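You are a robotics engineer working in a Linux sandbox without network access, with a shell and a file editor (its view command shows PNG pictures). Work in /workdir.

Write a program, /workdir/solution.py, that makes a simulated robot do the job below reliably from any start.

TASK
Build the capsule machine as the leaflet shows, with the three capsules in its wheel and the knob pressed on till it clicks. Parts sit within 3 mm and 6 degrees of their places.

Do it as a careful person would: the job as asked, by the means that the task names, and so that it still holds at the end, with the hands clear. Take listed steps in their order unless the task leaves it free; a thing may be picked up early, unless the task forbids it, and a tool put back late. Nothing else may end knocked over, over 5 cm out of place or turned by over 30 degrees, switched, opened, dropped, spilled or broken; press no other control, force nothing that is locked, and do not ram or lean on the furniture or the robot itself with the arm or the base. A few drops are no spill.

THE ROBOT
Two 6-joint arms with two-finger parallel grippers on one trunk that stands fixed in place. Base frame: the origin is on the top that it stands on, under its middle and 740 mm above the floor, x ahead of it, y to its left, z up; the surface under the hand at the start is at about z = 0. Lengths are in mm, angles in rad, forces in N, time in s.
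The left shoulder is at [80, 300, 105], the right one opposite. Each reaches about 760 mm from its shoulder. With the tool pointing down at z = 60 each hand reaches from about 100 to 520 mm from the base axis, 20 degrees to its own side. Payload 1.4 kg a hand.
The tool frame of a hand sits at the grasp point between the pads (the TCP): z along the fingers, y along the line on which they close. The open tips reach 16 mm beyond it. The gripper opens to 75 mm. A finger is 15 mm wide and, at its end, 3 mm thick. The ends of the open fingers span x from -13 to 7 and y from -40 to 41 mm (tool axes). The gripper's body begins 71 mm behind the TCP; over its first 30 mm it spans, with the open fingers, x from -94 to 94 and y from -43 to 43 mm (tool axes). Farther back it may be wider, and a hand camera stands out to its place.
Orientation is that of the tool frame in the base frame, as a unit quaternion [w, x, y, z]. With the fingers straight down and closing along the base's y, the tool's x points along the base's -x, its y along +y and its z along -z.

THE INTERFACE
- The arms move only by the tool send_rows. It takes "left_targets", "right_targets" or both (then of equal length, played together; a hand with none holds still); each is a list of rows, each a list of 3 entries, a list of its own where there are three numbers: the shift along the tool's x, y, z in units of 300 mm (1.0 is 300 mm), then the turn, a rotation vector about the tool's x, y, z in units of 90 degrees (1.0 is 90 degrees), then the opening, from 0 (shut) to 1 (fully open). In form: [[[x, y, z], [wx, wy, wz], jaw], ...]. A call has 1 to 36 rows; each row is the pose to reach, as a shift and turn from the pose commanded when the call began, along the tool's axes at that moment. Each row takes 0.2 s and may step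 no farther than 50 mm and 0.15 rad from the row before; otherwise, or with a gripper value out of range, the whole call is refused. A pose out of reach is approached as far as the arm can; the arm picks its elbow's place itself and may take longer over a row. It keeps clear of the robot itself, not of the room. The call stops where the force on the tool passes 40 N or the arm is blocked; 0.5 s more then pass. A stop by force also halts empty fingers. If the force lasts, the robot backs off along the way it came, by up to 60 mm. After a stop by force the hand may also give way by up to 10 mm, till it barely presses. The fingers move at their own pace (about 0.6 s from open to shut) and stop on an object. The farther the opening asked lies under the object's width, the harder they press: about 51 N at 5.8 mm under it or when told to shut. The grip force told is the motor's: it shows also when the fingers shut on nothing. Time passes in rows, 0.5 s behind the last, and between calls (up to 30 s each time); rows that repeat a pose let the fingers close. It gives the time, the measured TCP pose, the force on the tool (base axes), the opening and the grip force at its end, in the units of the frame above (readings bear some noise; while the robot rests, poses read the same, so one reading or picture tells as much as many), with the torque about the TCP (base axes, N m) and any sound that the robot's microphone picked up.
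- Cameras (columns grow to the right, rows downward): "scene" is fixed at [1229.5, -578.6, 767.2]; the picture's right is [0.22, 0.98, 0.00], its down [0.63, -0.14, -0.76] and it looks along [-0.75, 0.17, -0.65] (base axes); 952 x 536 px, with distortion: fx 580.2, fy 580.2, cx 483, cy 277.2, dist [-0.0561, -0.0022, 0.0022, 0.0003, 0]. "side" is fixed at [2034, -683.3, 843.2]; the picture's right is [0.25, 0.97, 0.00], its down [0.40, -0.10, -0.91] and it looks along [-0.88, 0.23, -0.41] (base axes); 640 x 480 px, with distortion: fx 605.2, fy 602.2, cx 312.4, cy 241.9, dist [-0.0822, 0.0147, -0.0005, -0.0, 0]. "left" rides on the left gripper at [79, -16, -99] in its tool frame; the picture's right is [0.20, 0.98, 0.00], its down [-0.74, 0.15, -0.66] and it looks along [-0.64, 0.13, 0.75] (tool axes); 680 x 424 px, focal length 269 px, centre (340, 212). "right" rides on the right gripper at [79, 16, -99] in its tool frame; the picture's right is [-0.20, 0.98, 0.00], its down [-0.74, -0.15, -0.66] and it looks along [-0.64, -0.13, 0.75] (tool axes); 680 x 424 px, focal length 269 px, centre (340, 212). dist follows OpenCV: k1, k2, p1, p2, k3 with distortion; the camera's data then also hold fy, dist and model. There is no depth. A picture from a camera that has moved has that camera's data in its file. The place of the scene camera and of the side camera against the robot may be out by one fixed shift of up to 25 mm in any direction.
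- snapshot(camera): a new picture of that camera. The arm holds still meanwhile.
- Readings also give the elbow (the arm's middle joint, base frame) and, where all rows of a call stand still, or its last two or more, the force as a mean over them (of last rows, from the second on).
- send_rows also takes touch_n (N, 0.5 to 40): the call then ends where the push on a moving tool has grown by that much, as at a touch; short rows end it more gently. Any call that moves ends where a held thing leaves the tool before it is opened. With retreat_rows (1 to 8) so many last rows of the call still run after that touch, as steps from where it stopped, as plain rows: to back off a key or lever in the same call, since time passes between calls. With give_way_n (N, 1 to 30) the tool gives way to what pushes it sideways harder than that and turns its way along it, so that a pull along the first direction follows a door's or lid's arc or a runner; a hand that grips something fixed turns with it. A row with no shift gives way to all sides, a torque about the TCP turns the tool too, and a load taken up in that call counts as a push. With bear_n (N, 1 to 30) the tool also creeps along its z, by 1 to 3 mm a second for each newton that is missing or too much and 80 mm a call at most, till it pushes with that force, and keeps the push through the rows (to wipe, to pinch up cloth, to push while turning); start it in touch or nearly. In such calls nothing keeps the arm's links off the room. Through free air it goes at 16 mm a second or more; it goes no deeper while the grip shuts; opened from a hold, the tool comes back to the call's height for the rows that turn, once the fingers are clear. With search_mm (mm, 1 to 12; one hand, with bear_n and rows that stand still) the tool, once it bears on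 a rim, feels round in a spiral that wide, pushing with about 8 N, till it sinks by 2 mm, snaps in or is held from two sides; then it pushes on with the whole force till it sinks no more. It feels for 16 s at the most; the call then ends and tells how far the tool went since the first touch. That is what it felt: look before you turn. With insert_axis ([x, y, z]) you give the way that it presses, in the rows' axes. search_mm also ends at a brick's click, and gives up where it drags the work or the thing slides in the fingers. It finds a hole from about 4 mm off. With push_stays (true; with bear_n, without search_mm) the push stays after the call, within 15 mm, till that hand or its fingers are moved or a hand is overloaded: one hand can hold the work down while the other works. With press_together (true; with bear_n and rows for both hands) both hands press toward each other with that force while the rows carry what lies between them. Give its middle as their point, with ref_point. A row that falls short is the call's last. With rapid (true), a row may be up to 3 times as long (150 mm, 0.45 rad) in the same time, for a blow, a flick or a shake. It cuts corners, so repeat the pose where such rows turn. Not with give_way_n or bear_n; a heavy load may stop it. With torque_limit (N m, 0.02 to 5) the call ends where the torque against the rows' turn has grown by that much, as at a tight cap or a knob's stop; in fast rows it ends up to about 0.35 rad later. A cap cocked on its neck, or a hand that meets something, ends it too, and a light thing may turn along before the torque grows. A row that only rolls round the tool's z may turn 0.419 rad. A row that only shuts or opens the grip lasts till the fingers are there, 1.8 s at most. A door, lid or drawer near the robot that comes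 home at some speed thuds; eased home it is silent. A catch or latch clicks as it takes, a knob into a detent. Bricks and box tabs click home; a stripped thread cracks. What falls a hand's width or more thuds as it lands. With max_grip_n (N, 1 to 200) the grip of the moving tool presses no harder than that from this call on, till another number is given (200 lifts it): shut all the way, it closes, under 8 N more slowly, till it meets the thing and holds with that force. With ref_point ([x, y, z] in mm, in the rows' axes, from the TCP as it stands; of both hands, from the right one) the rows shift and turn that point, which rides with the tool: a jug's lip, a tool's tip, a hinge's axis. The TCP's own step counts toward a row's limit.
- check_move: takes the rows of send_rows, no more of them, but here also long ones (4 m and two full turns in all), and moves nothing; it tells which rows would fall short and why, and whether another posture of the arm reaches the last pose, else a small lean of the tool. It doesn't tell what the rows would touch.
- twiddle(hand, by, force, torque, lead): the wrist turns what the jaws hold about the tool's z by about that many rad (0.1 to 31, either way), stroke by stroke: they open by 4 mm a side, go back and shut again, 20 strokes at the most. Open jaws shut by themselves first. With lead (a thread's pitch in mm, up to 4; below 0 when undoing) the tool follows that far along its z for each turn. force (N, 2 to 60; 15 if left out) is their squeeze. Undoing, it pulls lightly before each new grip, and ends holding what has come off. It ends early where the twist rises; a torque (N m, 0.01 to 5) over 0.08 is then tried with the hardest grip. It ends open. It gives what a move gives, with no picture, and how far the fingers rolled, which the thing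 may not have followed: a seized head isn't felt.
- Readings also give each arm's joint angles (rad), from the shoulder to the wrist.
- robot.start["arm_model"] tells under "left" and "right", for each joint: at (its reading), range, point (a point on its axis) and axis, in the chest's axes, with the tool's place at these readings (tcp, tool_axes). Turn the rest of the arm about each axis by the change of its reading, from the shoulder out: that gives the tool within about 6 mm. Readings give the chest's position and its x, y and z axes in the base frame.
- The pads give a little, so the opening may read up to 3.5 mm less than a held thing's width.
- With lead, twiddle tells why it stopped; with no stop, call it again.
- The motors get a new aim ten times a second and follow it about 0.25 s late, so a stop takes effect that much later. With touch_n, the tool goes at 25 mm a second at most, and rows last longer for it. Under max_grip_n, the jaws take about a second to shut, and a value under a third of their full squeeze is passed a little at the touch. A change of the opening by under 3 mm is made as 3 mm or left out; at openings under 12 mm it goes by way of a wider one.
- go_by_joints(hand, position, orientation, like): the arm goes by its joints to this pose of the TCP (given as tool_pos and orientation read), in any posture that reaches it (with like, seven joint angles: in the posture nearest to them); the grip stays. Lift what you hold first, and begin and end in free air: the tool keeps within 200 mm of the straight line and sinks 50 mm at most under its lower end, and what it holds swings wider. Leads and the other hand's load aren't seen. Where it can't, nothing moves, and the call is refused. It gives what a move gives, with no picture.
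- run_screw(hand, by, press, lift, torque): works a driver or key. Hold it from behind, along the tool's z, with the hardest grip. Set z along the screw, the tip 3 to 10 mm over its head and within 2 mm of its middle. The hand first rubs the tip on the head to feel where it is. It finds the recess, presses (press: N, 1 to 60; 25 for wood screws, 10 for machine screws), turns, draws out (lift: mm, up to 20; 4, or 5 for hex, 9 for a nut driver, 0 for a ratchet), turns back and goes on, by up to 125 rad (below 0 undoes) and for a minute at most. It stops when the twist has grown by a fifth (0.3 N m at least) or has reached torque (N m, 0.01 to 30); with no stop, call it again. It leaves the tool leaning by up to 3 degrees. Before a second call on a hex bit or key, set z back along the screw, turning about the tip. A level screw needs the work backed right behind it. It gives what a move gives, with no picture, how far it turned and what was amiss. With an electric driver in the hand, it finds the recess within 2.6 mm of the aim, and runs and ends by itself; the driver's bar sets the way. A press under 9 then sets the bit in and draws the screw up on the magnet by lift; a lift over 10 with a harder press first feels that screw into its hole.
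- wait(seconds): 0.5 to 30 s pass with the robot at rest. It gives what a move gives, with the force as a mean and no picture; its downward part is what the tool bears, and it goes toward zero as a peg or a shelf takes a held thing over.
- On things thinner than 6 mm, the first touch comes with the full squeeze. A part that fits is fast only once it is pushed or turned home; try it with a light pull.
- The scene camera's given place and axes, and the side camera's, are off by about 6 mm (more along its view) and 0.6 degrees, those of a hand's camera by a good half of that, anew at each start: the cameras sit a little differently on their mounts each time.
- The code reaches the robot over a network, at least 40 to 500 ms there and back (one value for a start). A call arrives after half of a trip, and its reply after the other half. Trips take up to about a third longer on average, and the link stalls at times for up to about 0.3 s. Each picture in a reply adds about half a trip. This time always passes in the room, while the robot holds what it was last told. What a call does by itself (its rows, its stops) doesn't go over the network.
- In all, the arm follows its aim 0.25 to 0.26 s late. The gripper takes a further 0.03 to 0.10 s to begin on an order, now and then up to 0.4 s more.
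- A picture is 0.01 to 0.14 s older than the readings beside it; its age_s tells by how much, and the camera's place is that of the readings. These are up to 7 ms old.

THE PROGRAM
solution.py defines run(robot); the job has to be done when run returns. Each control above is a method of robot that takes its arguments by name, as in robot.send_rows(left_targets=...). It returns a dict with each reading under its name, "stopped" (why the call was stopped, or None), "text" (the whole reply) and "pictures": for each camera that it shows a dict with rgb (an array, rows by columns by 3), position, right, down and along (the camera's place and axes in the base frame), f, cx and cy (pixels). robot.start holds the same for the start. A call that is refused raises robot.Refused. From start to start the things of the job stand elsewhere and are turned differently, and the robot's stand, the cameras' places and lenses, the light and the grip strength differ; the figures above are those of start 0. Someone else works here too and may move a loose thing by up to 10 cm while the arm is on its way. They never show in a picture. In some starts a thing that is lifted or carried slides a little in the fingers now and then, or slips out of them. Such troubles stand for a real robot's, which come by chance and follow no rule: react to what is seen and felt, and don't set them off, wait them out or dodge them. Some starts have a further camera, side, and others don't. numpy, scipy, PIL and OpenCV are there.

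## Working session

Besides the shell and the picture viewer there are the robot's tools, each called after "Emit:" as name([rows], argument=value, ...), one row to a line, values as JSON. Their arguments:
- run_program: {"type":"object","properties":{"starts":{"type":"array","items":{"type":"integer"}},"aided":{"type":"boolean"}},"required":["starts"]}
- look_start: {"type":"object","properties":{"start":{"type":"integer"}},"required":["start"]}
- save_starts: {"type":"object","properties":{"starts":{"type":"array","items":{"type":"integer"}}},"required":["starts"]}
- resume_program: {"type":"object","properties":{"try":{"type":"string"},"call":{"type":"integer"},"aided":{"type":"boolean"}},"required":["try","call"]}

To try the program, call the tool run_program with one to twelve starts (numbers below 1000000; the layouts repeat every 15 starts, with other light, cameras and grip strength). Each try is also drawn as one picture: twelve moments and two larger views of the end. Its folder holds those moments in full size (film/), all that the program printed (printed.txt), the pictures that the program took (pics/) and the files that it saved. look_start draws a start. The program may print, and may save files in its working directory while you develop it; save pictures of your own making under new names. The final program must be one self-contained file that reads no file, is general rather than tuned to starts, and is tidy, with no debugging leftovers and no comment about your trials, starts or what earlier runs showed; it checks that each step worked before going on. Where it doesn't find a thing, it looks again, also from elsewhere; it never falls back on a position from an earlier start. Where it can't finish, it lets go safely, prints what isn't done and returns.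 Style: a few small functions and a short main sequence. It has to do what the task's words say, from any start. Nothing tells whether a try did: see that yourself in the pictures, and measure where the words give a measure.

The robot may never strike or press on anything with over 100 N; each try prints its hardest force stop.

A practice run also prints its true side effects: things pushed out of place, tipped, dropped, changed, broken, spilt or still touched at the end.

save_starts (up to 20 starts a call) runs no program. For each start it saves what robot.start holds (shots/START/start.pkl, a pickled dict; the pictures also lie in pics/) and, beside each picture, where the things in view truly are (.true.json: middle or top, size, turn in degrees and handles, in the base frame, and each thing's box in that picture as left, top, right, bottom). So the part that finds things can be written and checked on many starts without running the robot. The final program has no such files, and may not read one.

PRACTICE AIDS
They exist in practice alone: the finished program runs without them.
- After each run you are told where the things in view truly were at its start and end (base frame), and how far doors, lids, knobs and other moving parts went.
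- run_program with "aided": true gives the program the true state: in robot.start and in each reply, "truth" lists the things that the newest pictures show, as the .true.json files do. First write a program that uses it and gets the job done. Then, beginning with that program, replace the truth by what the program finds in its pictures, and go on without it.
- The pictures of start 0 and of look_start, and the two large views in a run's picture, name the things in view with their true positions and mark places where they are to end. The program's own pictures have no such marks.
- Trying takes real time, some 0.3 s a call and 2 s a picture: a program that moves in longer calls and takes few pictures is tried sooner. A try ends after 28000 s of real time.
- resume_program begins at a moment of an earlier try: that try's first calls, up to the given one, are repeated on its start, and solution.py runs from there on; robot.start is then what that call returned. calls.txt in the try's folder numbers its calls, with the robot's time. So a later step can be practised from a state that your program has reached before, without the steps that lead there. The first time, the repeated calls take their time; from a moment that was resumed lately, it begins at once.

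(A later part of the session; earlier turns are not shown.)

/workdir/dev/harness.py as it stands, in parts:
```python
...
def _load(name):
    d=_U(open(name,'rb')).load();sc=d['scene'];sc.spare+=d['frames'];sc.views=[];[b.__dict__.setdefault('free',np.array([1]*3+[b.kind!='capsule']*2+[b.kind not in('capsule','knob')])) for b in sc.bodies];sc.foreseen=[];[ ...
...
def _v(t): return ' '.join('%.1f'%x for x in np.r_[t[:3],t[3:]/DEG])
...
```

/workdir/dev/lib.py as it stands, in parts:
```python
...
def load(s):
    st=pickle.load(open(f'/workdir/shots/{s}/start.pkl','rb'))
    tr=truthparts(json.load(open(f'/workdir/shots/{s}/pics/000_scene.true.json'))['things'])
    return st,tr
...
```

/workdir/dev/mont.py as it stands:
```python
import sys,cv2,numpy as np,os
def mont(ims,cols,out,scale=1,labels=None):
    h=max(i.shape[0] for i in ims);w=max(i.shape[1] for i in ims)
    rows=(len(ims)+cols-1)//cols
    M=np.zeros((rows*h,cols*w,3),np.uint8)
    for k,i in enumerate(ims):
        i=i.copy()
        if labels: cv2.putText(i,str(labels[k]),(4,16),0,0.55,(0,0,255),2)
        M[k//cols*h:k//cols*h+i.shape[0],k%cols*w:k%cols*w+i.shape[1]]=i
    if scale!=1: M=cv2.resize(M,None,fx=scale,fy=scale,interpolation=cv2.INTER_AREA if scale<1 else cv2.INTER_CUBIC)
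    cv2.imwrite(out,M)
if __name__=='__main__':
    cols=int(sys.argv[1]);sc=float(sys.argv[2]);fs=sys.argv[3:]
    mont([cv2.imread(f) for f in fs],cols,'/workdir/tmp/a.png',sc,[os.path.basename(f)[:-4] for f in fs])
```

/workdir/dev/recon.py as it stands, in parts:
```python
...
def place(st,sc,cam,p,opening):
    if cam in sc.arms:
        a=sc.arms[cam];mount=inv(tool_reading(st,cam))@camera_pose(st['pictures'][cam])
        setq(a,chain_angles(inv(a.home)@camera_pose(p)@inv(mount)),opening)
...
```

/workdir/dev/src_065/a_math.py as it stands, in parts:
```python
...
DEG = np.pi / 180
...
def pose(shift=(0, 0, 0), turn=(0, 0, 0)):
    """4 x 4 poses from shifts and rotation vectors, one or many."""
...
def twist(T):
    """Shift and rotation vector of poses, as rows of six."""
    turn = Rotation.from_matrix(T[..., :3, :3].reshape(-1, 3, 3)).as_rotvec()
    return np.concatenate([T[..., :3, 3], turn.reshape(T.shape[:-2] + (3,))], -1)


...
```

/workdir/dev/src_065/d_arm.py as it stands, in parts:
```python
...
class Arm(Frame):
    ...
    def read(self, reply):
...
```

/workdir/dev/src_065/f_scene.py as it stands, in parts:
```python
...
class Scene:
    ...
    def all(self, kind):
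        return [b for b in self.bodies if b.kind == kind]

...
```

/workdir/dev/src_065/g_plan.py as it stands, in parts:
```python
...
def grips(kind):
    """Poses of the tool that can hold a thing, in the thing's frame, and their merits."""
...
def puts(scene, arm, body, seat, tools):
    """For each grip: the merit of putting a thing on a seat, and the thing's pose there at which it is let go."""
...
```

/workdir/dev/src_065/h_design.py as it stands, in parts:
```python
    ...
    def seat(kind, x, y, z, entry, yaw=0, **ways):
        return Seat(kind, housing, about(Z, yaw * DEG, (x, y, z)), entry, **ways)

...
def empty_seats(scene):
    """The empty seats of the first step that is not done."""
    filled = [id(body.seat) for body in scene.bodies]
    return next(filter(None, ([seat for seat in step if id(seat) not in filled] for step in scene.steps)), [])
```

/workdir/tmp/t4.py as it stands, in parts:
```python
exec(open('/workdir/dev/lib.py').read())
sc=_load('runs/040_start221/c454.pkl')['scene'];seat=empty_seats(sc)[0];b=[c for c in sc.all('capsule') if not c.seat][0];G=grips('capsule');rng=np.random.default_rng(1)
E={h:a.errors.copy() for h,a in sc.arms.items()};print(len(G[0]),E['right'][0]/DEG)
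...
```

```bash
cd /workdir && cat dev/src/b_shapes.py dev/src/c_belief.py dev/src/d_arm.py
```

```text
# ---------------------------------------------------------------- shapes

def box(x0, x1, y0, y1, z0, z1):
    return mesh((x0, x1), (y0, y1), (z0, z1))


def lathe(profile, x=0, y=0, sides=24):
    angles = np.arange(sides) * 2 * np.pi / sides
    return np.array([[x + r * np.cos(a), y + r * np.sin(a), z] for r, z in profile for a in angles])


def square(profile, x=0, y=0):
    return np.array([[x + a * r, y + b * r, z] for r, z in profile for a, b in CORNERS], float)


def prism(x0, x1, outline):
    return np.array([[x, y, z] for x in (x0, x1) for y, z in outline], float)


class Solid:
    """A convex piece of one colour, less its convex cuts."""

    def __init__(self, colour, corners, *cuts):
        self.colour, self.corners = colour, corners
        self.hulls = [ConvexHull(points) for points in (corners, *cuts)]
        self.planes = [h.equations[np.unique(h.equations.round(4) + 0.0, axis=0, return_index=True)[1]]
                       for h in self.hulls]
        self.middle, self.half = (corners.min(0) + corners.max(0)) / 2, np.ptp(corners, axis=0) / 2
        self.round = len(corners) > 30

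    def edges(self):
        """Rows of point, direction, both face normals and length, along all edges."""
        for hull in self.hulls:
            normals = hull.equations[:, :3]
            for face, k in np.ndindex(len(normals), 3):
                other = hull.neighbors[face, k]
                if other > face and normals[face] @ normals[other] < 0.99995:
                    a, b = hull.points[np.delete(hull.simplices[face], k)]
                    n = max(1, int(norm(b - a) / 1.5))
                    rest = np.r_[unit(b - a), normals[face], normals[other], norm(b - a) / n]
                    yield np.c_[a + np.outer(np.arange(n) + 0.5, b - a) / n, np.tile(rest, (n, 1))]

    def cast(self, origin, rays):
        """Distance along each ray to the surface, and the normal there."""
        spans, rows = [], np.arange(len(rays))
        for planes in self.planes:
            slope = rays @ planes[:, :3].T + 1e-9
            t = -(planes[:, :3] @ origin + planes[:, 3]) / slope
            enter, leave = np.where(slope < 0, t, -1e9), np.where(slope < 0, 1e9, t)
            i, j = enter.argmax(1), leave.argmin(1)
            spans.append((enter[rows, i], leave[rows, j], planes[i, :3], planes[j, :3]))
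        near, far, normal, _ = spans[0]
        for enter, leave, _, inner in spans[1:]:
            cut = (enter <= near) & (near < leave)
            near[cut], normal[cut] = leave[cut], -inner[cut]
        return np.where((0 < near) & (near < far), near, np.inf), normal

    def filling(self):
        points = mesh(*[np.linspace(-h, h, 2 + int(h / 13)) for h in self.half])
        if self.round:
            points[:, :2] /= np.maximum(norm(points[:, :2], axis=1, keepdims=True) / self.half[0], 1)
        return points + self.middle

    def distance(self, points):
        d = np.abs(points - self.middle.astype(np.float32))
        height = d[:, 2] - self.half[2]
        if self.round:
            side = np.hypot(d[:, 0], d[:, 1]) - self.half[0]
        else:
            x, y = d[:, 0] - self.half[0], d[:, 1] - self.half[1]
            side = np.where((x > 0) & (y > 0), np.hypot(x, y), np.maximum(x, y))
        return np.where((side > 0) & (height > 0), np.hypot(side, height), np.maximum(side, height))


class Shape:
    def __init__(self, *solids, obstacle=None):
        self.solids = [Solid(*solid) for solid in solids]
        self.blocks = [Solid(None, corners) for corners in obstacle] if obstacle else self.solids
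        self.rims = [np.vstack(list(solid.edges())) for solid in self.solids]
        self.edges = np.vstack(self.rims)
        self.bounds = Solid(None, box(*np.ravel([[min(s.corners[:, k].min() for s in self.solids),
                                                  max(s.corners[:, k].max() for s in self.solids)]
                                                 for k in range(3)])))
        self.colour = self.solids[0].colour
        self.height = self.bounds.corners[:, 2].max()
        self.radius = norm(self.bounds.half)
        self.skin = np.vstack([block.filling() for block in self.blocks])


PEG, POCKET, WALL_TOP, PEG_TOP, FLOOR_TOP, TRAY_TOP = 68, 34, 72, 108, 10, 6
DECK_TOP = WALL_TOP + 8
POST_TOP = DECK_TOP + 84
SLOTS = (-75, -25, 25, 75)


def housing_shape():
    walls = [box(s * 79, s * 63.6, -79, 79, 2, WALL_TOP) for s in (-1, 1)]
    walls += [box(s * 79, s * 26.2, -79, -71.3, 2, WALL_TOP) for s in (-1, 1)]
    walls += [box(-79, 79, 71, 79, 2, WALL_TOP), box(-79, 79, -79, 79, 2, FLOOR_TOP)]
    pegs = [square([(3.9, WALL_TOP), (3.9, 104.5), (2.4, PEG_TOP)], a * PEG, b * PEG) for a, b in CORNERS]
    tray = ('teal', box(-34, 34, -139, -79, 2, 11.8), box(-28, 28, -133.5, -82, TRAY_TOP, 11.81))
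    return Shape(*[('teal', w) for w in walls], tray, *[(None, p) for p in pegs])


def plate_holes(outline, thickness):
    return [outline([(4.7, -1), (4.7, thickness + 0.01)], a * PEG, b * PEG) for a, b in CORNERS]


def post_shape():
    corner = np.array([[x, y, z] for gap, z in ((2.4, 0), (2.4, 81.3), (3.6, 84))
                       for x in (gap, 11) for y in (gap, 11)])
    pin = lathe([(3.5, 84), (3.5, 91.4), (1.9, 94)], sides=16)
    grooves = [('shade', carry(about(Z, a), box(-10.9, 10.9, -2.3, 2.3, 0, 81))) for a in QUARTERS[:2]]
    return Shape(('ivory', square([(6.3, 0), (6.3, 84)])), *[('ivory', carry(about(Z, a), corner)) for a in QUARTERS],
                 ('ivory', pin), *grooves, obstacle=[square([(11, 0), (11, 84)]), pin])


def wheel_shape():
    rim = (lathe([(55.3, 0), (55.3, 21)], sides=40), lathe([(52, -1), (52, 21.01)], sides=40))
    spokes = [carry(about(Z, a + np.pi / 4), box(-53, 53, -1.7, 1.7, 0, 21)) for a in QUARTERS[:2]]
    hub, shaft = lathe([(16, 0), (16, 25)]), lathe([(7.9, 25), (7.9, 115), (5.7, 118)])
    return Shape(('purple', *rim), *[('purple', s) for s in (*spokes, hub, shaft)],
                 obstacle=[rim[0], hub, shaft])


def ramp_shape():
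    sides = [prism(s * 22, s * 19.2, [(-34, 0), (-34, 25.4), (34, 39.5), (34, 0)]) for s in (-1, 1)]
    floor = [prism(-22, 22, [(y, 0), (y, z), (-13, 15.5), (-13, 0)]) for y, z in ((-34, 7.4), (34, 23.3))]
    return Shape(*[('orange', s) for s in sides + floor])


def cup_shape():
    walls = [box(s * 27, s * 24.2, -24, 24, 0, 28) for s in (-1, 1)]
    walls += [box(-27, 27, -24, -21.2, 0, 28), box(-27, 27, 21.2, 24, 0, 9), box(-27, 27, -24, 24, 0, 2.5)]
    return Shape(*[('yellow', w) for w in walls])


def finger_shape(side):
    levels = [(6.5, -5.2, 14.5, 3.1), (9.8, -24.4, -12.4, 4.9), (14.1, -52.1, -58.2, 19.7), (14, -94, -68, 19.7)]
    return Shape(*[('dark', np.array([[x, side * y, z] for x0, x1, z, t in levels[i:i + 2]
                                      for x in (x0, x1) for y in (0, t)])) for i in range(3)])


def leaflet_shape():
    face = prism(-210, 210, [(0, 0), (150, 261), (151, 260.5), (1, 0)])
    steps = [box(-214, 214, 152 * k, 300 - 135 * k, 0, 264 * k + 22) for k in np.arange(12) / 12]
    return Shape(('snow', face), obstacle=steps)


SHAPES = dict(
    housing=housing_shape(), cup=cup_shape(), ramp=ramp_shape(), wheel=wheel_shape(), post=post_shape(),
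    deck=Shape(('blue', box(-79, 79, -79, 79, 0, 8), box(-18.8, 18.8, -52.4, -15.5, -1, 8.01), *plate_holes(square, 8)),
               ('blue', lathe([(11.7, 8), (11.7, 25.5), (11, 28)]))),
    lid=Shape(('yellow', box(-79, 79, -79, 79, 0, 7), lathe([(8.9, -1), (8.9, 7.01)]), *plate_holes(lathe, 7)),
              ('yellow', lathe([(15.8, 7), (15.8, 17)]), lathe([(8.9, 6), (8.9, 17.01)]))),
    knob=Shape(('red', lathe([(19.3, 0), (19.3, 18.7), (16.6, 21.7)]))),
    capsule=Shape(('white', lathe([(16 * np.sin(a), 15 - 16 * np.cos(a)) for a in np.linspace(0.35, 3, 12)]))),
    pane=Shape(('glass', box(-61, 61, -1.5, 1.5, 0, 83))),
    rack=Shape(('board', box(-75, 75, -92, 92, 0, 22.5), *[box(-63, 63, y - 2.6, y + 2.6, 10, 22.51) for y in SLOTS])),
    leaflet=leaflet_shape(),
    mast=Shape((None, lathe([(50, 0), (50, 40)])), (None, lathe([(45, 40), (28, 70), (24, 100)])),
               *[(None, lathe([(26, z), (26, z + 50)], 24 - 0.38 * z)) for z in range(100, 650, 50)]),
    foot=Shape((None, box(-37, 37, -102, 102, -105, -83)), (None, lathe([(45, -105), (45, -15)]))),
    palm=Shape(('dark', box(-94, 14, -58, 58, -100, -67))))
FINGERS = [finger_shape(1), finger_shape(-1)]


# ---------------------------------------------------------------- what is known, and how well

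class Belief:
    """The joint covariance of the errors of all frames."""

    def __init__(self):
        self.cov, self.frames = np.zeros((0, 0)), []

    def enrol(self, frame, size):
        n = len(self.cov)
        self.cov = np.pad(self.cov, (0, size))
        self.frames.append(frame)
        return slice(n, n + size)

    def doubt(self, a, b):
        """Covariance of the pose of b as seen from a, in the axes of b."""
        H = b.jacobian_from(a)
        return H @ self.cov @ H.T

    def observe(self, a, b, seen, information, pull):
        """Take in that b lies at `seen` from a; `pull` is the gradient that is left at that pose."""
        soften = inv(np.eye(6) + information @ np.diag(spread(0.25, 0.15) ** 2))
        information, pull, moved = soften @ information, soften @ pull, np.zeros(len(self.cov))
        for _ in range(2):
            H = b.jacobian_from(a)
            gain = self.cov @ H.T @ inv(np.eye(6) + information @ H @ self.cov @ H.T)
            step = gain @ (information @ (twist(inv(b.seen_from(a)) @ seen) + H @ moved) + pull) - moved
            for frame in self.frames:
                frame.correct(step[frame.slot])
            moved += step
        self.cov -= gain @ information @ (H @ self.cov)
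        self.cov = (self.cov + self.cov.T) / 2


class Frame:
    """An uncertain pose, relative to a parent frame or to the table."""

    def __init__(self, belief, parent=None, local=np.eye(4), sigma=np.zeros(6)):
        self.belief, self.slot = belief, belief.enrol(self, len(sigma))
        self.put(parent, local, sigma)

    def put(self, parent, local, sigma):
        self.parent, self.local = parent, local
        self.belief.cov[self.slot] = self.belief.cov[:, self.slot] = 0
        self.loosen(sigma)

    def loosen(self, sigma):
        self.belief.cov[self.slot, self.slot] += np.diag(sigma ** 2)

    def attach(self, parent):
        """Change the parent, keeping the pose and all that is known about it."""
        H, cov = self.jacobian_from(parent), self.belief.cov
        self.parent, self.local = parent, self.seen_from(parent)
        cov[self.slot] = H @ cov
        cov[:, self.slot] = cov @ H.T

    def correct(self, step):
        self.local = self.local @ untwist(step)

    @property
    def world(self):
        return self.parent.world @ self.local if self.parent else self.local

    def seen_from(self, other):
        return inv(other.world) @ self.world if other else self.world

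    def basis(self):
        return np.eye(6)

    def jacobian_from(self, other):
        J = np.zeros((6, len(self.belief.cov)))
        if self.parent:
            J = adjoint(inv(self.local)) @ self.parent.jacobian_from(None)
        J[:, self.slot] += self.basis()
        return J - adjoint(other.seen_from(self)) @ other.jacobian_from(None) if other else J


class Body(Frame):
    def __init__(self, belief, kind, shape=None):
        super().__init__(belief)
        self.kind, self.shape = kind, shape or SHAPES[kind]
        self.found, self.fallen, self.lost_at, self.seat, self.fetches = False, False, None, None, 0
        self.tried = []
        self.free = np.array([1] * 3 + [kind != 'capsule'] * 2 + [kind not in ('capsule', 'knob')])

    @property
    def known(self):
        return self.found and getattr(self.parent, 'known', True)

    def turn(self, motion):
        """Move the body's axes by a known amount, such as one of its symmetries."""
        A, cov = adjoint(inv(motion)), self.belief.cov
        self.local, cov[self.slot] = self.local @ motion, A @ cov[self.slot]
        cov[:, self.slot] = cov[:, self.slot] @ A.T

    def jiggle(self, shift, turn):
        """Allow for small motions between the pads; a pane stays in their plane."""
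        self.loosen(spread(shift, turn) * ([1, 0.25] * 3 if self.kind == 'pane' else self.free))

    def leeway(self, T, shift, turn):
        """How far the body can be off when it rests near T; once it has fallen it may lie askew."""
        level = spread([shift, shift, 4 * self.fallen], [6 * self.fallen] * 2 + [turn]).reshape(2, 3)
        return self.free * np.sqrt(level ** 2 @ T[:3, :3] ** 2).ravel()

    def rest(self, T, shift, turn):
        """Take the body to rest on the table near T."""
        self.fallen &= bool(T[2, 2] < 0.997 or T[2, 3] > 4)
        if not self.fallen:
            T = about(Z, np.arctan2(T[1, 0], T[0, 0]), T[:3, 3] * [1, 1, 0])
        self.put(None, T, self.leeway(T, shift, turn))
        self.found = True

    def lose(self):
        self.found, self.fallen, self.lost_at = False, self.kind != 'rack', self.world[:3, 3] * [1, 1, 0]


# ---------------------------------------------------------------- the arms

LOW = np.array([-2.583, -1.536, 0.52, -1.536, -1.536, -2.059])
HIGH = np.array([2.583, 2.059, 3.054, 1.5, 1.536, 2.059])
JOINT_AXES = np.array([Z, Y, Y, Y, X, Z])
JOINT_SHIFTS = np.array([(0, 0, 0), (20, 0, 0), (0, 0, 264), (-60, 0, 245), (0, 0, 74), (0, 0, 0)])
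TO_TCP = pose((44, 0, 166.2))
MASSES = [(1.24, (0, 0, 132)), (0.85, (-30, 0, 122)), (0.46, (0, 0, 37)), (0.35, (0, 0, 10)), (0.6, (5, 0, 65))]
STIFFNESS = np.array([80, 80, 80, 10, 10, 10]) * 1000.0
JOINT_DOUBT = np.array([[1.7] * 6, [0, 0.15, 0.15, 1, 1, 1], [0.2, 0.15, 0.15, 0.3, 0.3, 0.4]]) * DEG
DEAD_BAND = np.array([0.04, 0.04, 0.05, 0.1, 0.1, 0.15]) * DEG


def chain(q):
    """Poses of the six links and of the TCP, from the foot of the arm."""
    links = [pose(JOINT_SHIFTS[j], q[..., j, None] * JOINT_AXES[j]) for j in range(6)] + [TO_TCP]
    return np.stack(list(itertools.accumulate(links, np.matmul)), -3)


def chain_angles(T):
    """Joint angles that bring the TCP to T; out of reach, the elbow comes out below its range."""
    wrist = T[..., :3, 3] - T[..., :3, :3] @ TO_TCP[:3, 3]
    heading = np.arctan2(wrist[..., 1], wrist[..., 0])
    M = about(Z, -heading) @ T
    pitch = (np.arctan2(M[..., 0, 2], M[..., 2, 2]) + 1) % (2 * np.pi) - 1
    out = np.hypot(wrist[..., 0], wrist[..., 1]) - 20 - 74 * np.sin(pitch)
    rise = wrist[..., 2] - 74 * np.cos(pitch)
    fore = np.hypot(60, 245)
    bend = np.arccos(np.clip((out ** 2 + rise ** 2 - 264 ** 2 - fore ** 2) / (2 * 264 * fore), -1, 1))
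    shoulder = np.arctan2(out, rise) - np.arctan2(fore * np.sin(bend), 264 + fore * np.cos(bend))
    elbow = bend + np.arctan2(60, 245)
    return np.stack([heading, shoulder, elbow, pitch - shoulder - elbow,
                     -np.arcsin(np.clip(M[..., 1, 2], -1, 1)), np.arctan2(M[..., 1, 0], M[..., 1, 1])], -1)


def joint_torques(links, point, force):
    """Torques (N mm) that a force at a point puts on the joints."""
    axes = np.einsum('...jik,jk->...ji', links[..., :6, :3, :3], JOINT_AXES)
    return (np.cross(point[..., None, :] - links[..., :6, :3, 3], force) * axes).sum(-1)


def weight_torques(q):
    """Torques (N m) of the arm's own weight."""
    links, total = chain(q), 0
    for j, (mass, middle) in enumerate(MASSES, 1):
        point = links[..., j, :3, :] @ np.r_[middle, 1]
        total = total + joint_torques(links, point, -9.81e-3 * mass * Z) * (np.arange(6) <= j)
    return total


def slack(q):
    """How far the joints are from the ends of their ranges."""
    return np.minimum(q - LOW, HIGH - q).min(-1)


def balls(a, b, radius, count):
    return np.c_[np.linspace(a, b, count), np.full(count, radius)]


LINK_BALLS = [
    balls((0, 0, -60), (10, 0, 0), 45, 2),
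    np.vstack([balls((0, 0, 50), (0, 0, 210), 36, 5), balls((0, -15, 264), (0, 15, 264), 42, 2)]),
    np.vstack([balls((-55, 0, 35), (-60, 0, 200), 34, 5), balls((-60, -12, 245), (-60, 12, 245), 38, 2)]),
    np.vstack([balls((-85, 0, 74), (-50, 0, 74), 35, 2), balls((-45, 0, 30), (-45, 0, 30), 36, 1)]),
    balls((0, 0, -5), (0, 0, 40), 37, 2)]
PALM_BALLS = np.vstack([np.c_[mesh(np.linspace(-82, 2, 5), (-32, -11, 11, 32), [-85]), np.full(20, 17)],
                        balls((-10, 0, -132), (60, 11, -108), 9, 6), balls((81, 15, -102), (81, 15, -102), 17, 1)])
FINGER_BALLS = np.vstack([balls((x0 - t, t, z), (x1 + t, t, z), t, n) for x0, x1, z, t, n in (
    (6.5, -6, 14, 1.6, 3), (7.5, -11, 6, 2, 3), (9, -17, -2, 2.5, 4), (10, -25, -12, 3, 4), (11, -32, -23, 4.5, 4),
    (12, -40, -35, 6.5, 4), (14, -52, -50, 9, 4), (15, -94, -70, 10, 6))])
LINKS = sum(map(len, LINK_BALLS))
ENVELOPE = np.array([[-77, 47, -67, 26], [-77, -47, -67, 26], [-10, 39, -34, 33], [-10, -39, -34, 33], [84, 17, -110, 21]])
TRUNK = np.vstack([balls((0, 0, 0), (0, 0, 30), 57, 2), balls((-5, 0, 100), (-195, 0, 600), 22, 18)] + [
    part for y in (-300, 300) for part in (balls((48, y, 0), (48, y, 71), 74, 3), balls((60, y, 110), (60, y, 135), 40, 2))])


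def hand_balls(opening, side):
    finger = FINGER_BALLS + [0, opening / 2, 0, 0]
    return np.vstack([PALM_BALLS * [1, side, 1, 1], finger, finger * [1, -1, 1, 1]])


class Arm(Frame):
    """The flange as the joints place it. Its state is the error of the joints' readings: a fixed part,
    a part that grows with the load, and a part that changes as the joints move."""

    def __init__(self, belief, hand):
        self.hand, self.side = hand, 1 if hand == 'right' else -1
        self.home = pose((60, -300 * self.side, 105))
        self.foot = Frame(belief, None, self.home, spread([7, 7, 3], 0.5))
        super().__init__(belief, self.foot, sigma=JOINT_DOUBT.ravel())
        self.tool = Frame(belief, self, sigma=spread(3, 1))
        self.eye = Frame(belief, self.tool)
        self.fingers = [Body(belief, 'finger', shape) for shape in FINGERS]
        self.errors, self.q, self.held = np.zeros((3, 6)), np.zeros(6), None
        self.command, self.jaw, self.claims = None, 75, []
        self.way, self.sag, self.extra = np.zeros((3, 6))
        self.band = np.array([0.3, 0.15, 0.85, 0.8, 0.55, 0.5]) * DEG

    def read(self, reply):
        angles, s = reply[self.hand + '_joint angles'], self.side
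        q = np.array([s * angles[0], angles[1], angles[3], angles[4], s * (angles[5] - np.pi / 2), s * angles[6]])
        self.forget(np.exp(-np.abs(q - self.q) / 0.25 - norm(q - self.q) / 1.5))
        self.q, self.load = q, weight_torques(q)
        self.opening, self.force = reply[self.hand + '_opening'], np.array(reply[self.hand + '_ft_force'])
        self.correct(np.zeros(18))
        for finger, side in zip(self.fingers, (1, -1)):
            finger.parent, finger.local = self.tool, pose(side * self.opening / 2 * Y)

    def forget(self, keep):
        rows, cov = slice(self.slot.stop - 6, self.slot.stop), self.belief.cov
        self.errors[2] *= keep
        cov[rows] *= np.reshape(keep, (-1, 1))
        cov[:, rows] *= keep
        cov[rows, rows] += np.diag((1 - keep ** 2) * JOINT_DOUBT[2] ** 2)

    def error(self, load):
        return self.errors[0] + self.errors[1] * load + self.errors[2]

    def correct(self, step):
        self.errors += step.reshape(3, 6)
        self.link_poses = chain(self.q + self.error(self.load))
        self.local = self.link_poses[6]

    def basis(self):
        links = inv(self.local) @ self.link_poses[:6]
        axes = np.einsum('jik,jk->ji', links[:, :3, :3], JOINT_AXES)
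        J = np.c_[np.cross(links[:, :3, 3], axes), axes].T
        return np.c_[J, J * self.load, J]

    def friction(self, q):
        """How far each joint's command must lead to move it."""
        return self.band + np.abs(weight_torques(q)) * [0, 0.135 * DEG, 0, 0, 0, 0]

    def commands(self, path, push):
        """Commands that take the joints along a path, in spite of sag, friction, the load and a downward push."""
        at, commands = self.q, []
        caution = 0.25 * (np.abs(path[-1] - at).max() < 0.06)
        for q, friction in zip(path, self.friction(path)):
            moves = np.abs(q - at) > DEAD_BAND
            way = np.where(moves, np.sign(q - at), self.way)
            self.extra = np.where(way == self.way, self.extra, -caution * way * friction)
            self.way, at = way, np.where(moves, q, at)
            commands.append(q + self.sag + way * friction + self.extra)
        links = chain(path)
        point = (links[:, 6] @ (self.held.local if self.held else np.eye(4)))[:, :3, 3]
        force = np.multiply.outer((PINCHES[self.held.kind].weight if self.held else 0) - push, Z)
        return np.clip(commands + joint_torques(links, point, force) / STIFFNESS, LOW - 0.03, HIGH + 0.035)

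    def learn(self, start, goal):
        """Draw the lesson from how far a free move has missed its goal."""
        miss = np.clip(goal - self.q, -1.5 * DEG, 1.5 * DEG)
        moved = np.abs(self.q - start) > DEAD_BAND / 2
        lasting = 0.15 * moved * (self.extra + miss)
        self.extra += miss - 2 * lasting + 0.12 * self.way * self.friction(goal) * ~moved * (miss * self.way > DEAD_BAND)
        self.sag = np.clip(self.sag + lasting, -2 * DEG, 2 * DEG)
        self.band = np.clip(self.band + lasting * self.way, -0.3 * DEG, 2 * DEG)

    def links(self, q):
        """Where the links and the tool truly are at these readings."""
        links = self.foot.local @ chain(q + self.error(weight_torques(q)))
        links[..., 6, :, :] = links[..., 6, :, :] @ self.tool.local
        return links

    def solve(self, T):
        """The readings at which the tool truly is at T."""
        q = chain_angles(inv(self.foot.local) @ T @ inv(self.tool.local))
        return np.where(q[..., 2:3] > 0.25, q - self.error(weight_torques(q - self.errors[0])), -9)

    def trunk_gap(self, q):
        """The gap between the hand and the robot's body, as the robot's own safeguard reckons it."""
        centres = carry(self.home @ chain(q)[..., 6, :, :], ENVELOPE[:, :3] * [1, self.side, 1])
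        return (norm(centres[..., None, :] - TRUNK[:, :3], axis=-1) - ENVELOPE[:, 3:] - TRUNK[:, 3]).min((-1, -2))

    def outline(self, links=None, opening=None, load=None):
        """Balls (centres, radii) that cover the links, the hand and its load, in this order."""
        links = self.links(self.q) if links is None else links
        hand = hand_balls(self.opening if opening is None else opening, self.side)
        if load:
            hand = np.vstack([hand, np.pad(carry(load.local, load.shape.skin), ((0, 0), (0, 1)))])
        sets = LINK_BALLS + [hand]
        centres = [carry(links[..., j, :, :], part[:, :3]) for j, part in zip((0, 1, 2, 3, 4, 6), sets)]
        return np.concatenate(centres, -2), np.vstack(sets)[:, 3]
```

```bash
cd /workdir && ls shots | tr '\n' ' '; echo; cat dev/hooks.py; ls runs/065_start281/pics | grep png | tail -40 | tr '\n' ' '; cat dev/pm.py; cat dev/src/f_scene.py
```

```text
0 1 10 100 101 102 103 104 106 107 109 11 110 111 112 113 114 115 116 117 118 119 12 120 121 122 123 123456 124 125 126 127 128 129 13 130 131 132 133 134 136 137 14 15 16 17 19 2 20 21 22 23 24 25 256 257 259 26 260 261 262 263 264 265 266 27 28 281 29 33 4 48 5 5003 6 62 7 70 77777 8 9 
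390_right.png 391_left.png 397_right.png 398_left.png 403_right.png 404_scene.png 411_right.png 413_right.png 415_right.png 418_right.png 422_right.png 424_scene.png 427_scene.png 428_right.png 429_left.png 435_right.png 436_left.png 438_right.png 439_left.png 445_right.png 446_left.png 450_right.png 451_left.png 456_right.png 457_scene.png 466_scene.png 467_scene.png 470_right.png 477_scene.png 478_scene.png 481_right.png 487_scene.png 488_scene.png 491_right.png 497_scene.png 498_scene.png 501_right.png 507_scene.png 508_scene.png 511_right.png import cv2,glob,sys,numpy as np
run,cols,sc=sys.argv[1],int(sys.argv[2]),float(sys.argv[3]);I=[]
for n in sys.argv[4:]:
    f=glob.glob('/workdir/runs/%s/pics/%03d_*.png'%(run,int(n)))[0];im=cv2.resize(cv2.imread(f),(int(680*sc),int(424*sc)),interpolation=cv2.INTER_AREA);cv2.putText(im,n,(4,18),0,.6,(0,0,255),2);I.append(im)
I+=[I[0]*0]*(-len(I)%cols)
cv2.imwrite('/workdir/tmp/a.png',np.vstack([np.hstack(I[i:i+cols]) for i in range(0,len(I),cols)]))


# ---------------------------------------------------------------- the things on the table

TABLE, TABLE_HALF, WALL = about(Z, -44.5 * DEG, (295, -334, 0)), np.array([660, 365]), -330
COUNTS = dict(mast=1, housing=1, deck=1, wheel=1, lid=1, leaflet=1, ramp=1, knob=1, cup=1, capsule=3, rack=1, post=4, pane=4)
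PERIOD = dict(lid=90, wheel=90, post=90, pane=180, knob=0, capsule=0)
LOOK_ALIKES = {kind: about(Z, yaws) for kind, yaws in dict(
    housing=QUARTERS, deck=QUARTERS, cup=QUARTERS, ramp=QUARTERS[::2], post=QUARTERS[:3] / 3, wheel=QUARTERS / 4).items()}
LOOK_ALIKES['rack'] = pose(mesh([0], [0, -50, 50], [0]))
LYING = dict(post=about(X, np.pi / 2, 11 * Z) @ up(-42), pane=about(X, np.pi / 2, 24 * Z) @ up(-41.5))
GOOD = 0.5


def look_alikes(kind, T):
    """T and the other poses in which a thing looks nearly the same."""
    if T[2, 2] < 0.5:
        return T @ about(Y, QUARTERS[::2], 42 * Z) @ up(-42)
    return T @ LOOK_ALIKES.get(kind, up([0]))


def inside_table(points):
    """How far points lie inside the table's edges."""
    return (TABLE_HALF - np.abs(carry(inv(TABLE), points)[..., :2])).min(-1)


def table_grid(step, margin=0):
    half = TABLE_HALF - margin
    spots = carry(TABLE, mesh(np.arange(-half[0], half[0], step), np.arange(-half[1], half[1], step), [0]))
    return spots[(spots[:, 0] > -170) & (norm(spots - [60, -300, 0], axis=1) < 900)]


def probes(group, colour, step):
    """Points of a group of shapes that show a colour."""
    pieces = [(solid, rim, T) for shape, T in group for solid, rim in zip(shape.solids, shape.rims)
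              if solid.colour == colour]
    sizes = np.cumsum([np.sort(solid.half)[1:].prod() for solid, _, _ in pieces])
    inside = []
    for k in RANDOM.permutation(np.searchsorted(sizes, np.linspace(0, sizes[-1], 62)[1:-1])):
        solid, rim, T = pieces[k]
        point = rim[RANDOM.integers(len(rim)), :3]
        inset = step * (0.4 if len(solid.hulls) > 1 else RANDOM.uniform(0.1, 2))
        inside.append(carry(T, point + (solid.middle - point) * min(1, inset / norm(solid.middle - point)))[0])
    return np.array(inside)


class Scene:
    """All things, both arms and the latest views."""

    def __init__(self, start):
        self.belief = belief = Belief()
        self.arms = {hand: Arm(belief, hand) for hand in ('right', 'left')}
        self.bodies = [Body(belief, kind) for kind, count in COUNTS.items() for _ in range(count)]
        self.housing, self.rack = self.all('housing')[0], self.all('rack')[0]
        self.table, self.steps = Frame(belief), leaflet_steps(self.housing)
        self.all('mast')[0].rest(pose(), 8, 0)
        for pane, y in zip(self.all('pane'), SLOTS):
            pane.put(self.rack, pose((0, y, 10)), spread([0.8, 0.4, 0.1], [1, 0.1, 0.3]))
            pane.found = True
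        self.cameras = dict(scene=Frame(belief, None, camera_pose(start['pictures']['scene']), spread(14, 0.6)))
        for hand, arm in self.arms.items():
            arm.read(start)
            mount = inv(tool_reading(start, hand)) @ camera_pose(start['pictures'][hand])
            arm.eye.put(arm.tool, mount, spread(3, 0.35))
            self.cameras[hand] = arm.eye
        self.levels = {camera: [] for camera in self.cameras}
        self.views, self.spare, self.foreseen = [], [Frame(belief) for _ in range(8)], []

    def all(self, kind):
        return [b for b in self.bodies if b.kind == kind]

    def known(self):
        return [b for b in self.bodies if b.known]

    def obstacles(self, *skip):
        """Shapes and poses of the things, with the parts of the foreseen steps in their seats."""
        built = {seat.kind for seat in self.foreseen}
        return ([(b.shape, b.world) for b in self.known() if b not in skip and b.kind not in built]
                + [(SHAPES[seat.kind], seat.frame.world @ seat.place) for seat in self.foreseen])

    def other(self, arm):
        return self.arms['left' if arm.hand == 'right' else 'right']

    def doubt(self, arm):
        """How far a hand may be from where it is thought to be among the things."""
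        return 1.5 * np.sqrt(np.trace(self.belief.doubt(self.housing, arm.tool)[:3, :3]))

    def unseen_height(self):
        """How high things may stand that have not been found yet."""
        return max([b.shape.height for b in self.bodies if not b.known], default=0)

    def can_wait(self, body):
        """A fallen pane is left till the others are in, since it may lean on them."""
        return body.kind == 'pane' and any(pane.found and pane.parent and not pane.seat for pane in self.all('pane'))

    def group(self, body):
        return [body] + [b for b in self.bodies if b.found and b.parent is body]

    def new_view(self, camera, picture):
        frame = self.spare.pop() if self.spare else self.views.pop(0).frame
        frame.put(self.cameras[camera], np.eye(4), np.zeros(6))
        frame.attach(None)
        self.views.append(View(camera, picture, frame, self.arms.values()))
        self.views[-1].balance([(b.shape, b.seen_from(frame)) for b in self.known()], self.levels[camera])
        return self.views[-1]

    def match(self, view, body, shift=np.zeros(6), slip=np.eye(4)):
        group = self.group(body)
        others = view.hands + [(b.shape, b.seen_from(view.frame)) for b in self.known() if b not in group]
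        return Match(view, [(b.shape, b.seen_from(body)) for b in group], others, body.seen_from(view.frame) @ slip,
                     self.belief.doubt(view.frame, body) + np.diag(shift ** 2))

    def play(self, body):
        """How far a thing may have shifted unnoticed."""
        if body.kind == 'pane':
            lean = 6 if any(pane.fallen for pane in self.all('pane')) else 1
            guided = {self.rack: spread([1, 0, 0], [lean, 0, 0]), self.housing: spread([0, 0, 5], 0)}
            return guided.get(body.parent, spread([5, 0, 5], [0, 6, 0]))
        return body.free * spread(5, 6) if body.parent else body.leeway(body.local, 8, 6)

    def slips(self, view, body):
        """The ways, plain to see in a view, in which a held thing may have slid or swung between the pads."""
        if not any(arm.held is body and (view.camera == hand or body.kind == 'pane') for hand, arm in self.arms.items()):
            return []
        pad = inv(body.local) @ up(PINCHES[body.kind].pad)
        swings = pad @ about(Y, np.radians([18, -18, 36, -36, 54, -54])) @ inv(pad)
        return [*up([-14, -28, -42, 14]), *(swings if body.kind != 'capsule' else [])]

    def rematch(self, view, body, first):
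        """A clearly better match than the first, if the thing is taken to have shifted or slipped."""
        shift, better = self.play(body), []
        for k, slip in enumerate([np.eye(4), *self.slips(view, body)]):
            match = self.match(view, body, shift, slip)
            if match.count > 0.6 * first.count:
                worth, toll = match.score - 0.5 * np.count_nonzero(shift) / match.count, 9 * (k > 0) / match.count
                if worth > max(first.score + 0.06 + toll, 0.6):
                    better.append((worth - toll, match, slip))
        if not better:
            return first
        _, match, slip = max(better, key=lambda option: option[0])
        body.turn(slip)
        body.loosen(shift)
        return match

    def fit(self, view, body):
        """Refine a thing's pose from a view; tell whether it is there, or None if the view cannot tell."""
        if body.parent is self.rack:
            self.fit(view, self.rack)
        match = self.match(view, body)
        if match.doubtful:
            match = self.rematch(view, body, match)
        if match.quality > GOOD:
            self.belief.observe(view.frame, body, match.pose, match.information, match.pull)
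        faint = body.kind in ('post', 'pane', 'housing') and 0.4 < match.quality <= GOOD
        return None if match.count < 20 or faint else bool(match.quality > GOOD)

    def fit_fingers(self, view, arm):
        first, second = arm.fingers
        group = [(first.shape, np.eye(4)), (second.shape, second.seen_from(first))]
        palm = [(SHAPES['palm'], arm.tool.seen_from(view.frame))]
        match = Match(view, group, palm, first.seen_from(arm.eye), self.belief.doubt(arm.eye, first))
        if match.quality > 0.3:
            self.belief.observe(arm.eye, first, match.pose, match.information, match.pull)
        view.hands = [(shape, first.seen_from(arm.eye) @ T) for shape, T in group] + palm + [
            entry for entry in view.hands if norm(entry[1][:3, 3]) > 160]

    def prominence(self, view, body):
        """About how many pixels across a thing shows."""
        corners = carry(body.seen_from(view.frame), body.shape.edges[::len(body.shape.edges) // 30, :3])
        return view.shows(corners).mean() ** 2 * body.shape.radius * view.focal[0] / norm(corners, axis=1).mean()

    def settle_view(self, view, skip=(), count=2):
        """Pin a view down by the largest things in it; an onlooker that disagrees is itself in error."""
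        marks = [b for b in self.known() if b.parent is None and b.shape.colour in HUES and b not in skip]
        marks.sort(key=lambda b: -self.prominence(view, b))
        onlooker = view.camera in self.arms and self.other(self.arms[view.camera]).held
        if onlooker and marks and (strict := self.match(view, marks[0])).doubtful:
            before = self.belief.cov.copy()
            view.frame.loosen(spread(4, 2.5))
            if self.match(view, marks[0]).score < max(strict.score + 0.04, 0.6):
                self.belief.cov = before
        for body in marks[:count + 2]:
            if count and self.prominence(view, body) > 8 and self.fit(view, body):
                count -= 1

    def rivals(self, body):
        """The things whose places are ruled out for a body; a fallen one may lie on the low ones."""
        return [b for b in self.known() if not body.fallen or b.shape.height > 30 or b.shape.colour == body.shape.colour]

    def evidence(self, view, body, colour):
        """+1 where a view shows the colour, -1 where it does not, 0 where something known is in the way."""
        image = (2 * (grooved_metal(view.tone) if colour == 'ivory' else likeness(view.tone, colour)) - 1).astype(np.float32)
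        things = [(b.shape, b.seen_from(view.frame)) for b in self.rivals(body) if b.kind not in ('pane', 'rack')]
        image[view.covered(things) > 0] = 0
        if colour not in HUES and body.kind != 'leaflet':
            T, pixels = inv(TABLE) @ view.frame.world, mesh(*map(np.arange, view.size[::-1]))[:, ::-1]
            rays = np.c_[(pixels - view.centre) / view.focal, np.ones(len(pixels))] @ T[:3, :3].T
            hits = T[:2, 3] + rays[:, :2] * T[2, 3] / np.maximum(-rays[:, 2:], 1e-3)
            image *= (np.abs(hits) < TABLE_HALF - 10).all(1).reshape(image.shape)
        return cv2.GaussianBlur(image, (0, 0), 1)

    def candidates(self, body, views, stance):
        """The likeliest poses of a thing anywhere on the table."""
        colour = 'glass' if body is self.rack else body.shape.colour
        width = body.shape.bounds.half[0]
        step = np.clip(width / 6, 5, 24)
        inside = probes([(b.shape, stance @ b.seen_from(body)) for b in self.group(body)], colour, step)
        yaws = np.arange(0, PERIOD.get(body.kind, 360) or 1, np.clip(1200 / width, 10, 90)) * DEG
        if stance[2, 2] < 0.5:
            yaws = np.arange(0, 180, 15) * DEG
        elif body.kind == 'post':
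            inside[:, 2] = 84
        around = lathe([(1.6 * width + 8, inside[:, 2].mean())], sides=12)
        images = [self.evidence(view, body, colour) for view in views]
        if body.kind in ('leaflet', 'post'):
            images = [cv2.morphologyEx(image, cv2.MORPH_CLOSE, np.ones((int(6 + width / 9),) * 2)) for image in images]

        def seen(points):
            for view, image in zip(views, images):
                local = carry(inv(view.frame.world), points)
                yield sample(image, view.project(local)) * view.shows(local), unit(local)

        def cost(places, count=60):
            poses, votes = about(Z, places[:, 2], places * [1, 1, 0]), []
            rings = seen(carry(poses, around)) if width < 30 else [(np.zeros((1, 1)), None)] * len(views)
            for (shown, rays), (ring, _) in zip(seen(carry(poses, inside[:count])), rings):
                rays = rays - rays.mean(1, keepdims=True)
                size = norm(np.cross(rays[:, 1:], rays[:, :-1]), axis=2).mean(1) ** 0.25
                votes.append(size * (np.maximum(shown.mean(1), -0.4) - 2 * np.maximum((ring > 0).mean(1) - 0.35, 0)))
            return 0.7 * np.max(votes, 0) - np.sum(votes, 0)

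        spots, taken = table_grid(step), [(b.shape, b.world) for b in self.rivals(body)]
        if body.kind == 'pane':
            spots = spots[norm(spots - self.rack.world[:3, 3], axis=1) < 130]
        spots = spots[gaps(spots + 5 * Z, 0.7 * body.shape.bounds.half[:2].min(), taken) > 0]
        spots = spots[np.max([e.max(1) for e, _ in seen(spots[:, None] + inside[:4 if width < 30 else 16])], 0) > 0]
        places = (spots[:, None] + np.outer(yaws, Z)).reshape(-1, 3)
        if len(places):
            costs = np.concatenate([cost(part, 20) for part in np.array_split(places, 1 + len(places) // 3000)])
            places = places[np.argsort(costs)[:1500]]
        for _ in range(5):
            if len(places):
                best = evolve(cost, places, [step, step, 0.2], 8, 64)
                places = places[norm(places[:, :2] - best[:2], axis=1) > min(width + 8, 40)]
                if cost(best[None])[0] < 0:
                    yield about(Z, best[2], best * [1, 1, 0]) @ stance

    def best_match(self, view, body, poses, sigma):
        matches = []
        for T in poses:
            body.put(None, T, sigma)
            matches.append(self.match(view, body))
        enough = np.clip(self.prominence(view, body), 20, min(body.shape.radius, 80))
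        return max([m for m in matches if m.count >= enough and m.score > GOOD], key=lambda m: m.score, default=None)

    def accept(self, body, match, shift=40, turn=20):
        """Take a thing to stand on the table where a match has found it."""
        body.rest(match.view.frame.world @ match.pose, shift, turn)
        self.belief.observe(match.view.frame, body, match.pose, match.information, match.pull)

    def find(self, body, views):
        """Search the whole table for a thing."""
        body.found = False
        reach = np.clip(body.shape.bounds.half[0] / 10, 4, 15)
        stances = [np.eye(4)] * (body.kind != 'pane') + ([LYING[body.kind]] if body.fallen and body.kind in LYING else [])
        for T in (T for stance in stances for T in self.candidates(body, views, stance)):
            sigma = np.maximum(body.leeway(T, reach, 8), body.free * spread(1.5, 0.4))
            body.put(None, T, sigma)
            ranked = sorted(views, key=lambda v: -self.prominence(v, body))[:3]
            alikes = look_alikes(body.kind, T)
            matches = [m for m in (self.best_match(view, body, alikes, sigma) for view in ranked) if m]
            if sum(m.score - 0.45 for m in matches) > (0.3 if body.kind == 'post' else 0.19):
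                best = max(matches, key=lambda m: m.score + 0.1 * np.log(self.prominence(m.view, body) + 1))
                self.accept(body, best)
                for match in matches:
                    if match is not best:
                        self.fit(match.view, body)
                return True
        return False

    def review(self, view, body):
        """Fit a thing on the table afresh in a close view, in case it has shifted or was mistaken."""
        last, sigma = body.world, body.leeway(body.world, 5, 8)
        same = self.best_match(view, body, [last], sigma * (np.r_[1, 1, 1, 1, 1, 0.3] if body.kind == 'wheel' else 1))
        other = self.best_match(view, body, look_alikes(body.kind, last)[1:], sigma)
        match = other if other and (not same or other.score > same.score + 0.01 + 4 / other.count) else same
        body.rest(last, 3, 3)
        if match:
            self.accept(body, match, 10, 6)
        return bool(match) or body.kind == 'post' and self.fit(view, body)

    def follow_up(self, view, body):
        """Tell whether a loose thing shows where it was; if it is gone, look for it in this view."""
        shows, last = self.fit(view, body), body.world
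        if shows is False and not self.find(body, [view]):
            body.rest(last, 3, 3)
        return shows


def tool_reading(reply, hand):
    return pose(reply[hand + '_tool_pos'],
                Rotation.from_quat(np.roll(reply[hand + '_orientation'], -1)).as_rotvec())
```

View /workdir/runs/065_start281/film.png

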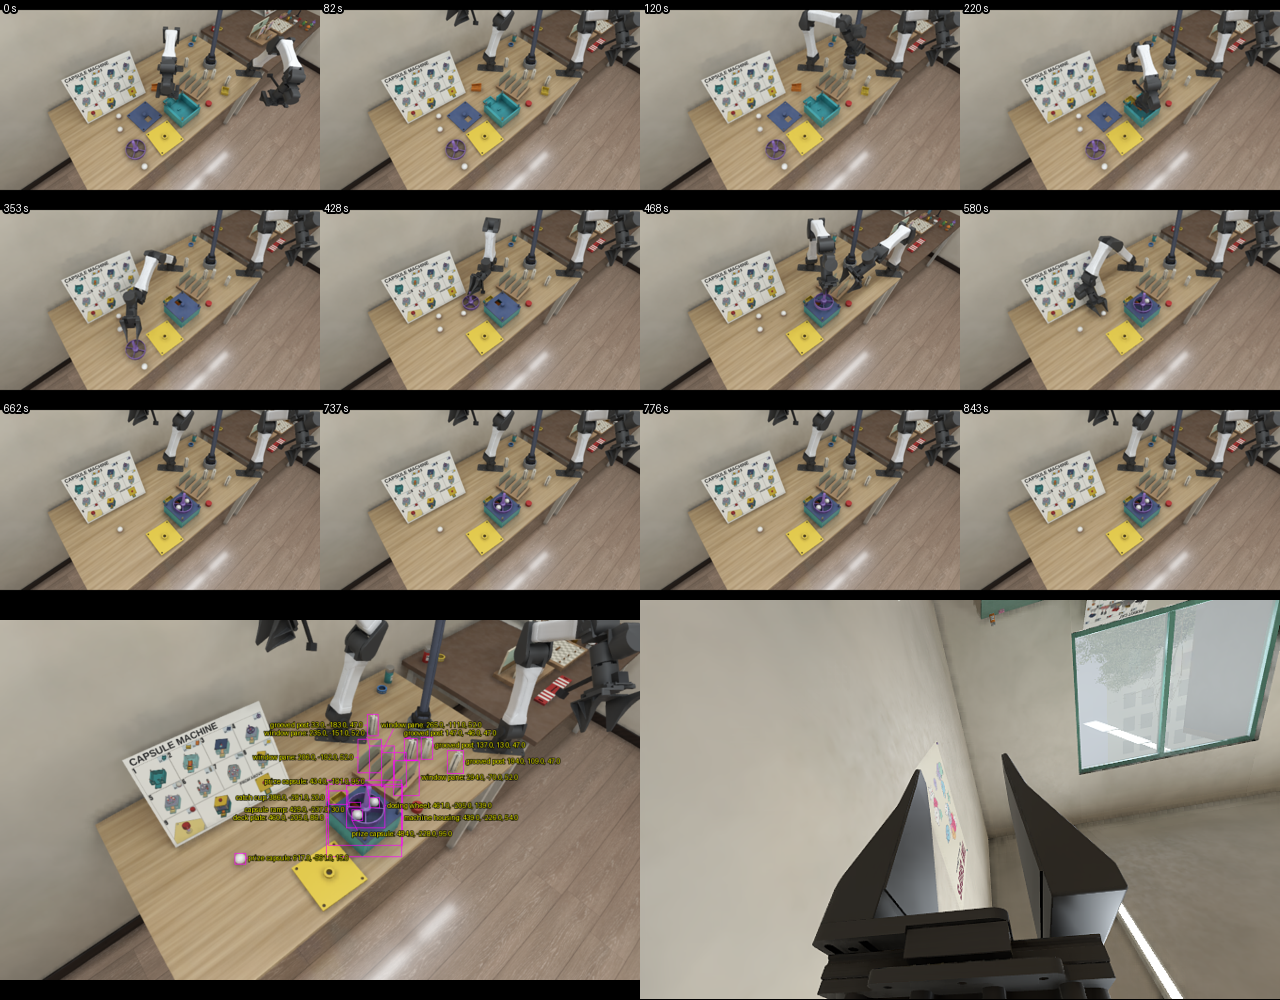

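```bash
cd /workdir && cat > tmp/t5.py <<'E'
exec(open('/workdir/dev/lib.py').read())
sc=_load('runs/040_start221/c454.pkl')['scene'];seat=empty_seats(sc)[0];b=[c for c in sc.all('capsule') if not c.seat][0];G=grips('capsule')
print(seat.place[:3,3],seat.drops,_v(twist(sc.housing.world)),'wheel',_v(twist(sc.all('wheel')[0].local)),[_v(twist(c.local))[:20] for c in sc.all('capsule')])
print([_v(twist(T)) for n,T in load(281)[1] if n=='housing'],[_v(twist(a.foot.local)) for a in sc.arms.values()])
H=sc.housing.local.copy()
for d in((0,0),(10,0),(20,0),(30,0),(40,0),(0,15),(0,-15),(20,15),(20,-15)):
    sc.housing.local=pose((*d,0))@H;s=''
    for a in sc.arms.values():
        m,g=puts(sc,a,b,seat,G[0]);k=(m+G[1]).argmax();s+=' %5.0f(%2.0f) n%d tilt %.0f'%((m+G[1]).max(),g[k][2,3]-80,np.isfinite(m).sum(),np.arccos(-G[0][k][2,2])/DEG)
    print(d,s)
E
python tmp/t5.py
```

```text
[ 0. 34. 80.] (20, 30, 40) 467.6 -201.0 0.0 0.0 0.0 -43.3 wheel 0.7 0.4 80.2 0.1 -0.1 90.2 ['-37.3 0.3 81.5 0.0 0', '628.5 -557.6 0.0 0.0', '32.9 1.1 81.0 0.0 0.']
['459.8 -204.4 0.0 0.0 0.0 -44.0'] ['58.4 -300.8 107.1 -0.1 -0.7 -0.0', '67.2 307.4 104.8 -0.1 -0.9 0.0']
(0, 0)      7(40) n96 tilt 64     5(40) n120 tilt 88
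(10, 0)      7(40) n96 tilt 64     5(40) n96 tilt 88
(20, 0)      7(40) n96 tilt 64     4(30) n96 tilt 80
(30, 0)      7(40) n96 tilt 64     4(30) n96 tilt 80
(40, 0)      7(40) n96 tilt 64     3(30) n96 tilt 80
(0, 15)      7(40) n96 tilt 64     6(30) n120 tilt 80
(0, -15)      7(40) n96 tilt 64     5(40) n96 tilt 88
(20, 15)      7(40) n96 tilt 64     5(40) n96 tilt 88
(20, -15)      7(40) n96 tilt 64     4(30) n96 tilt 80
```

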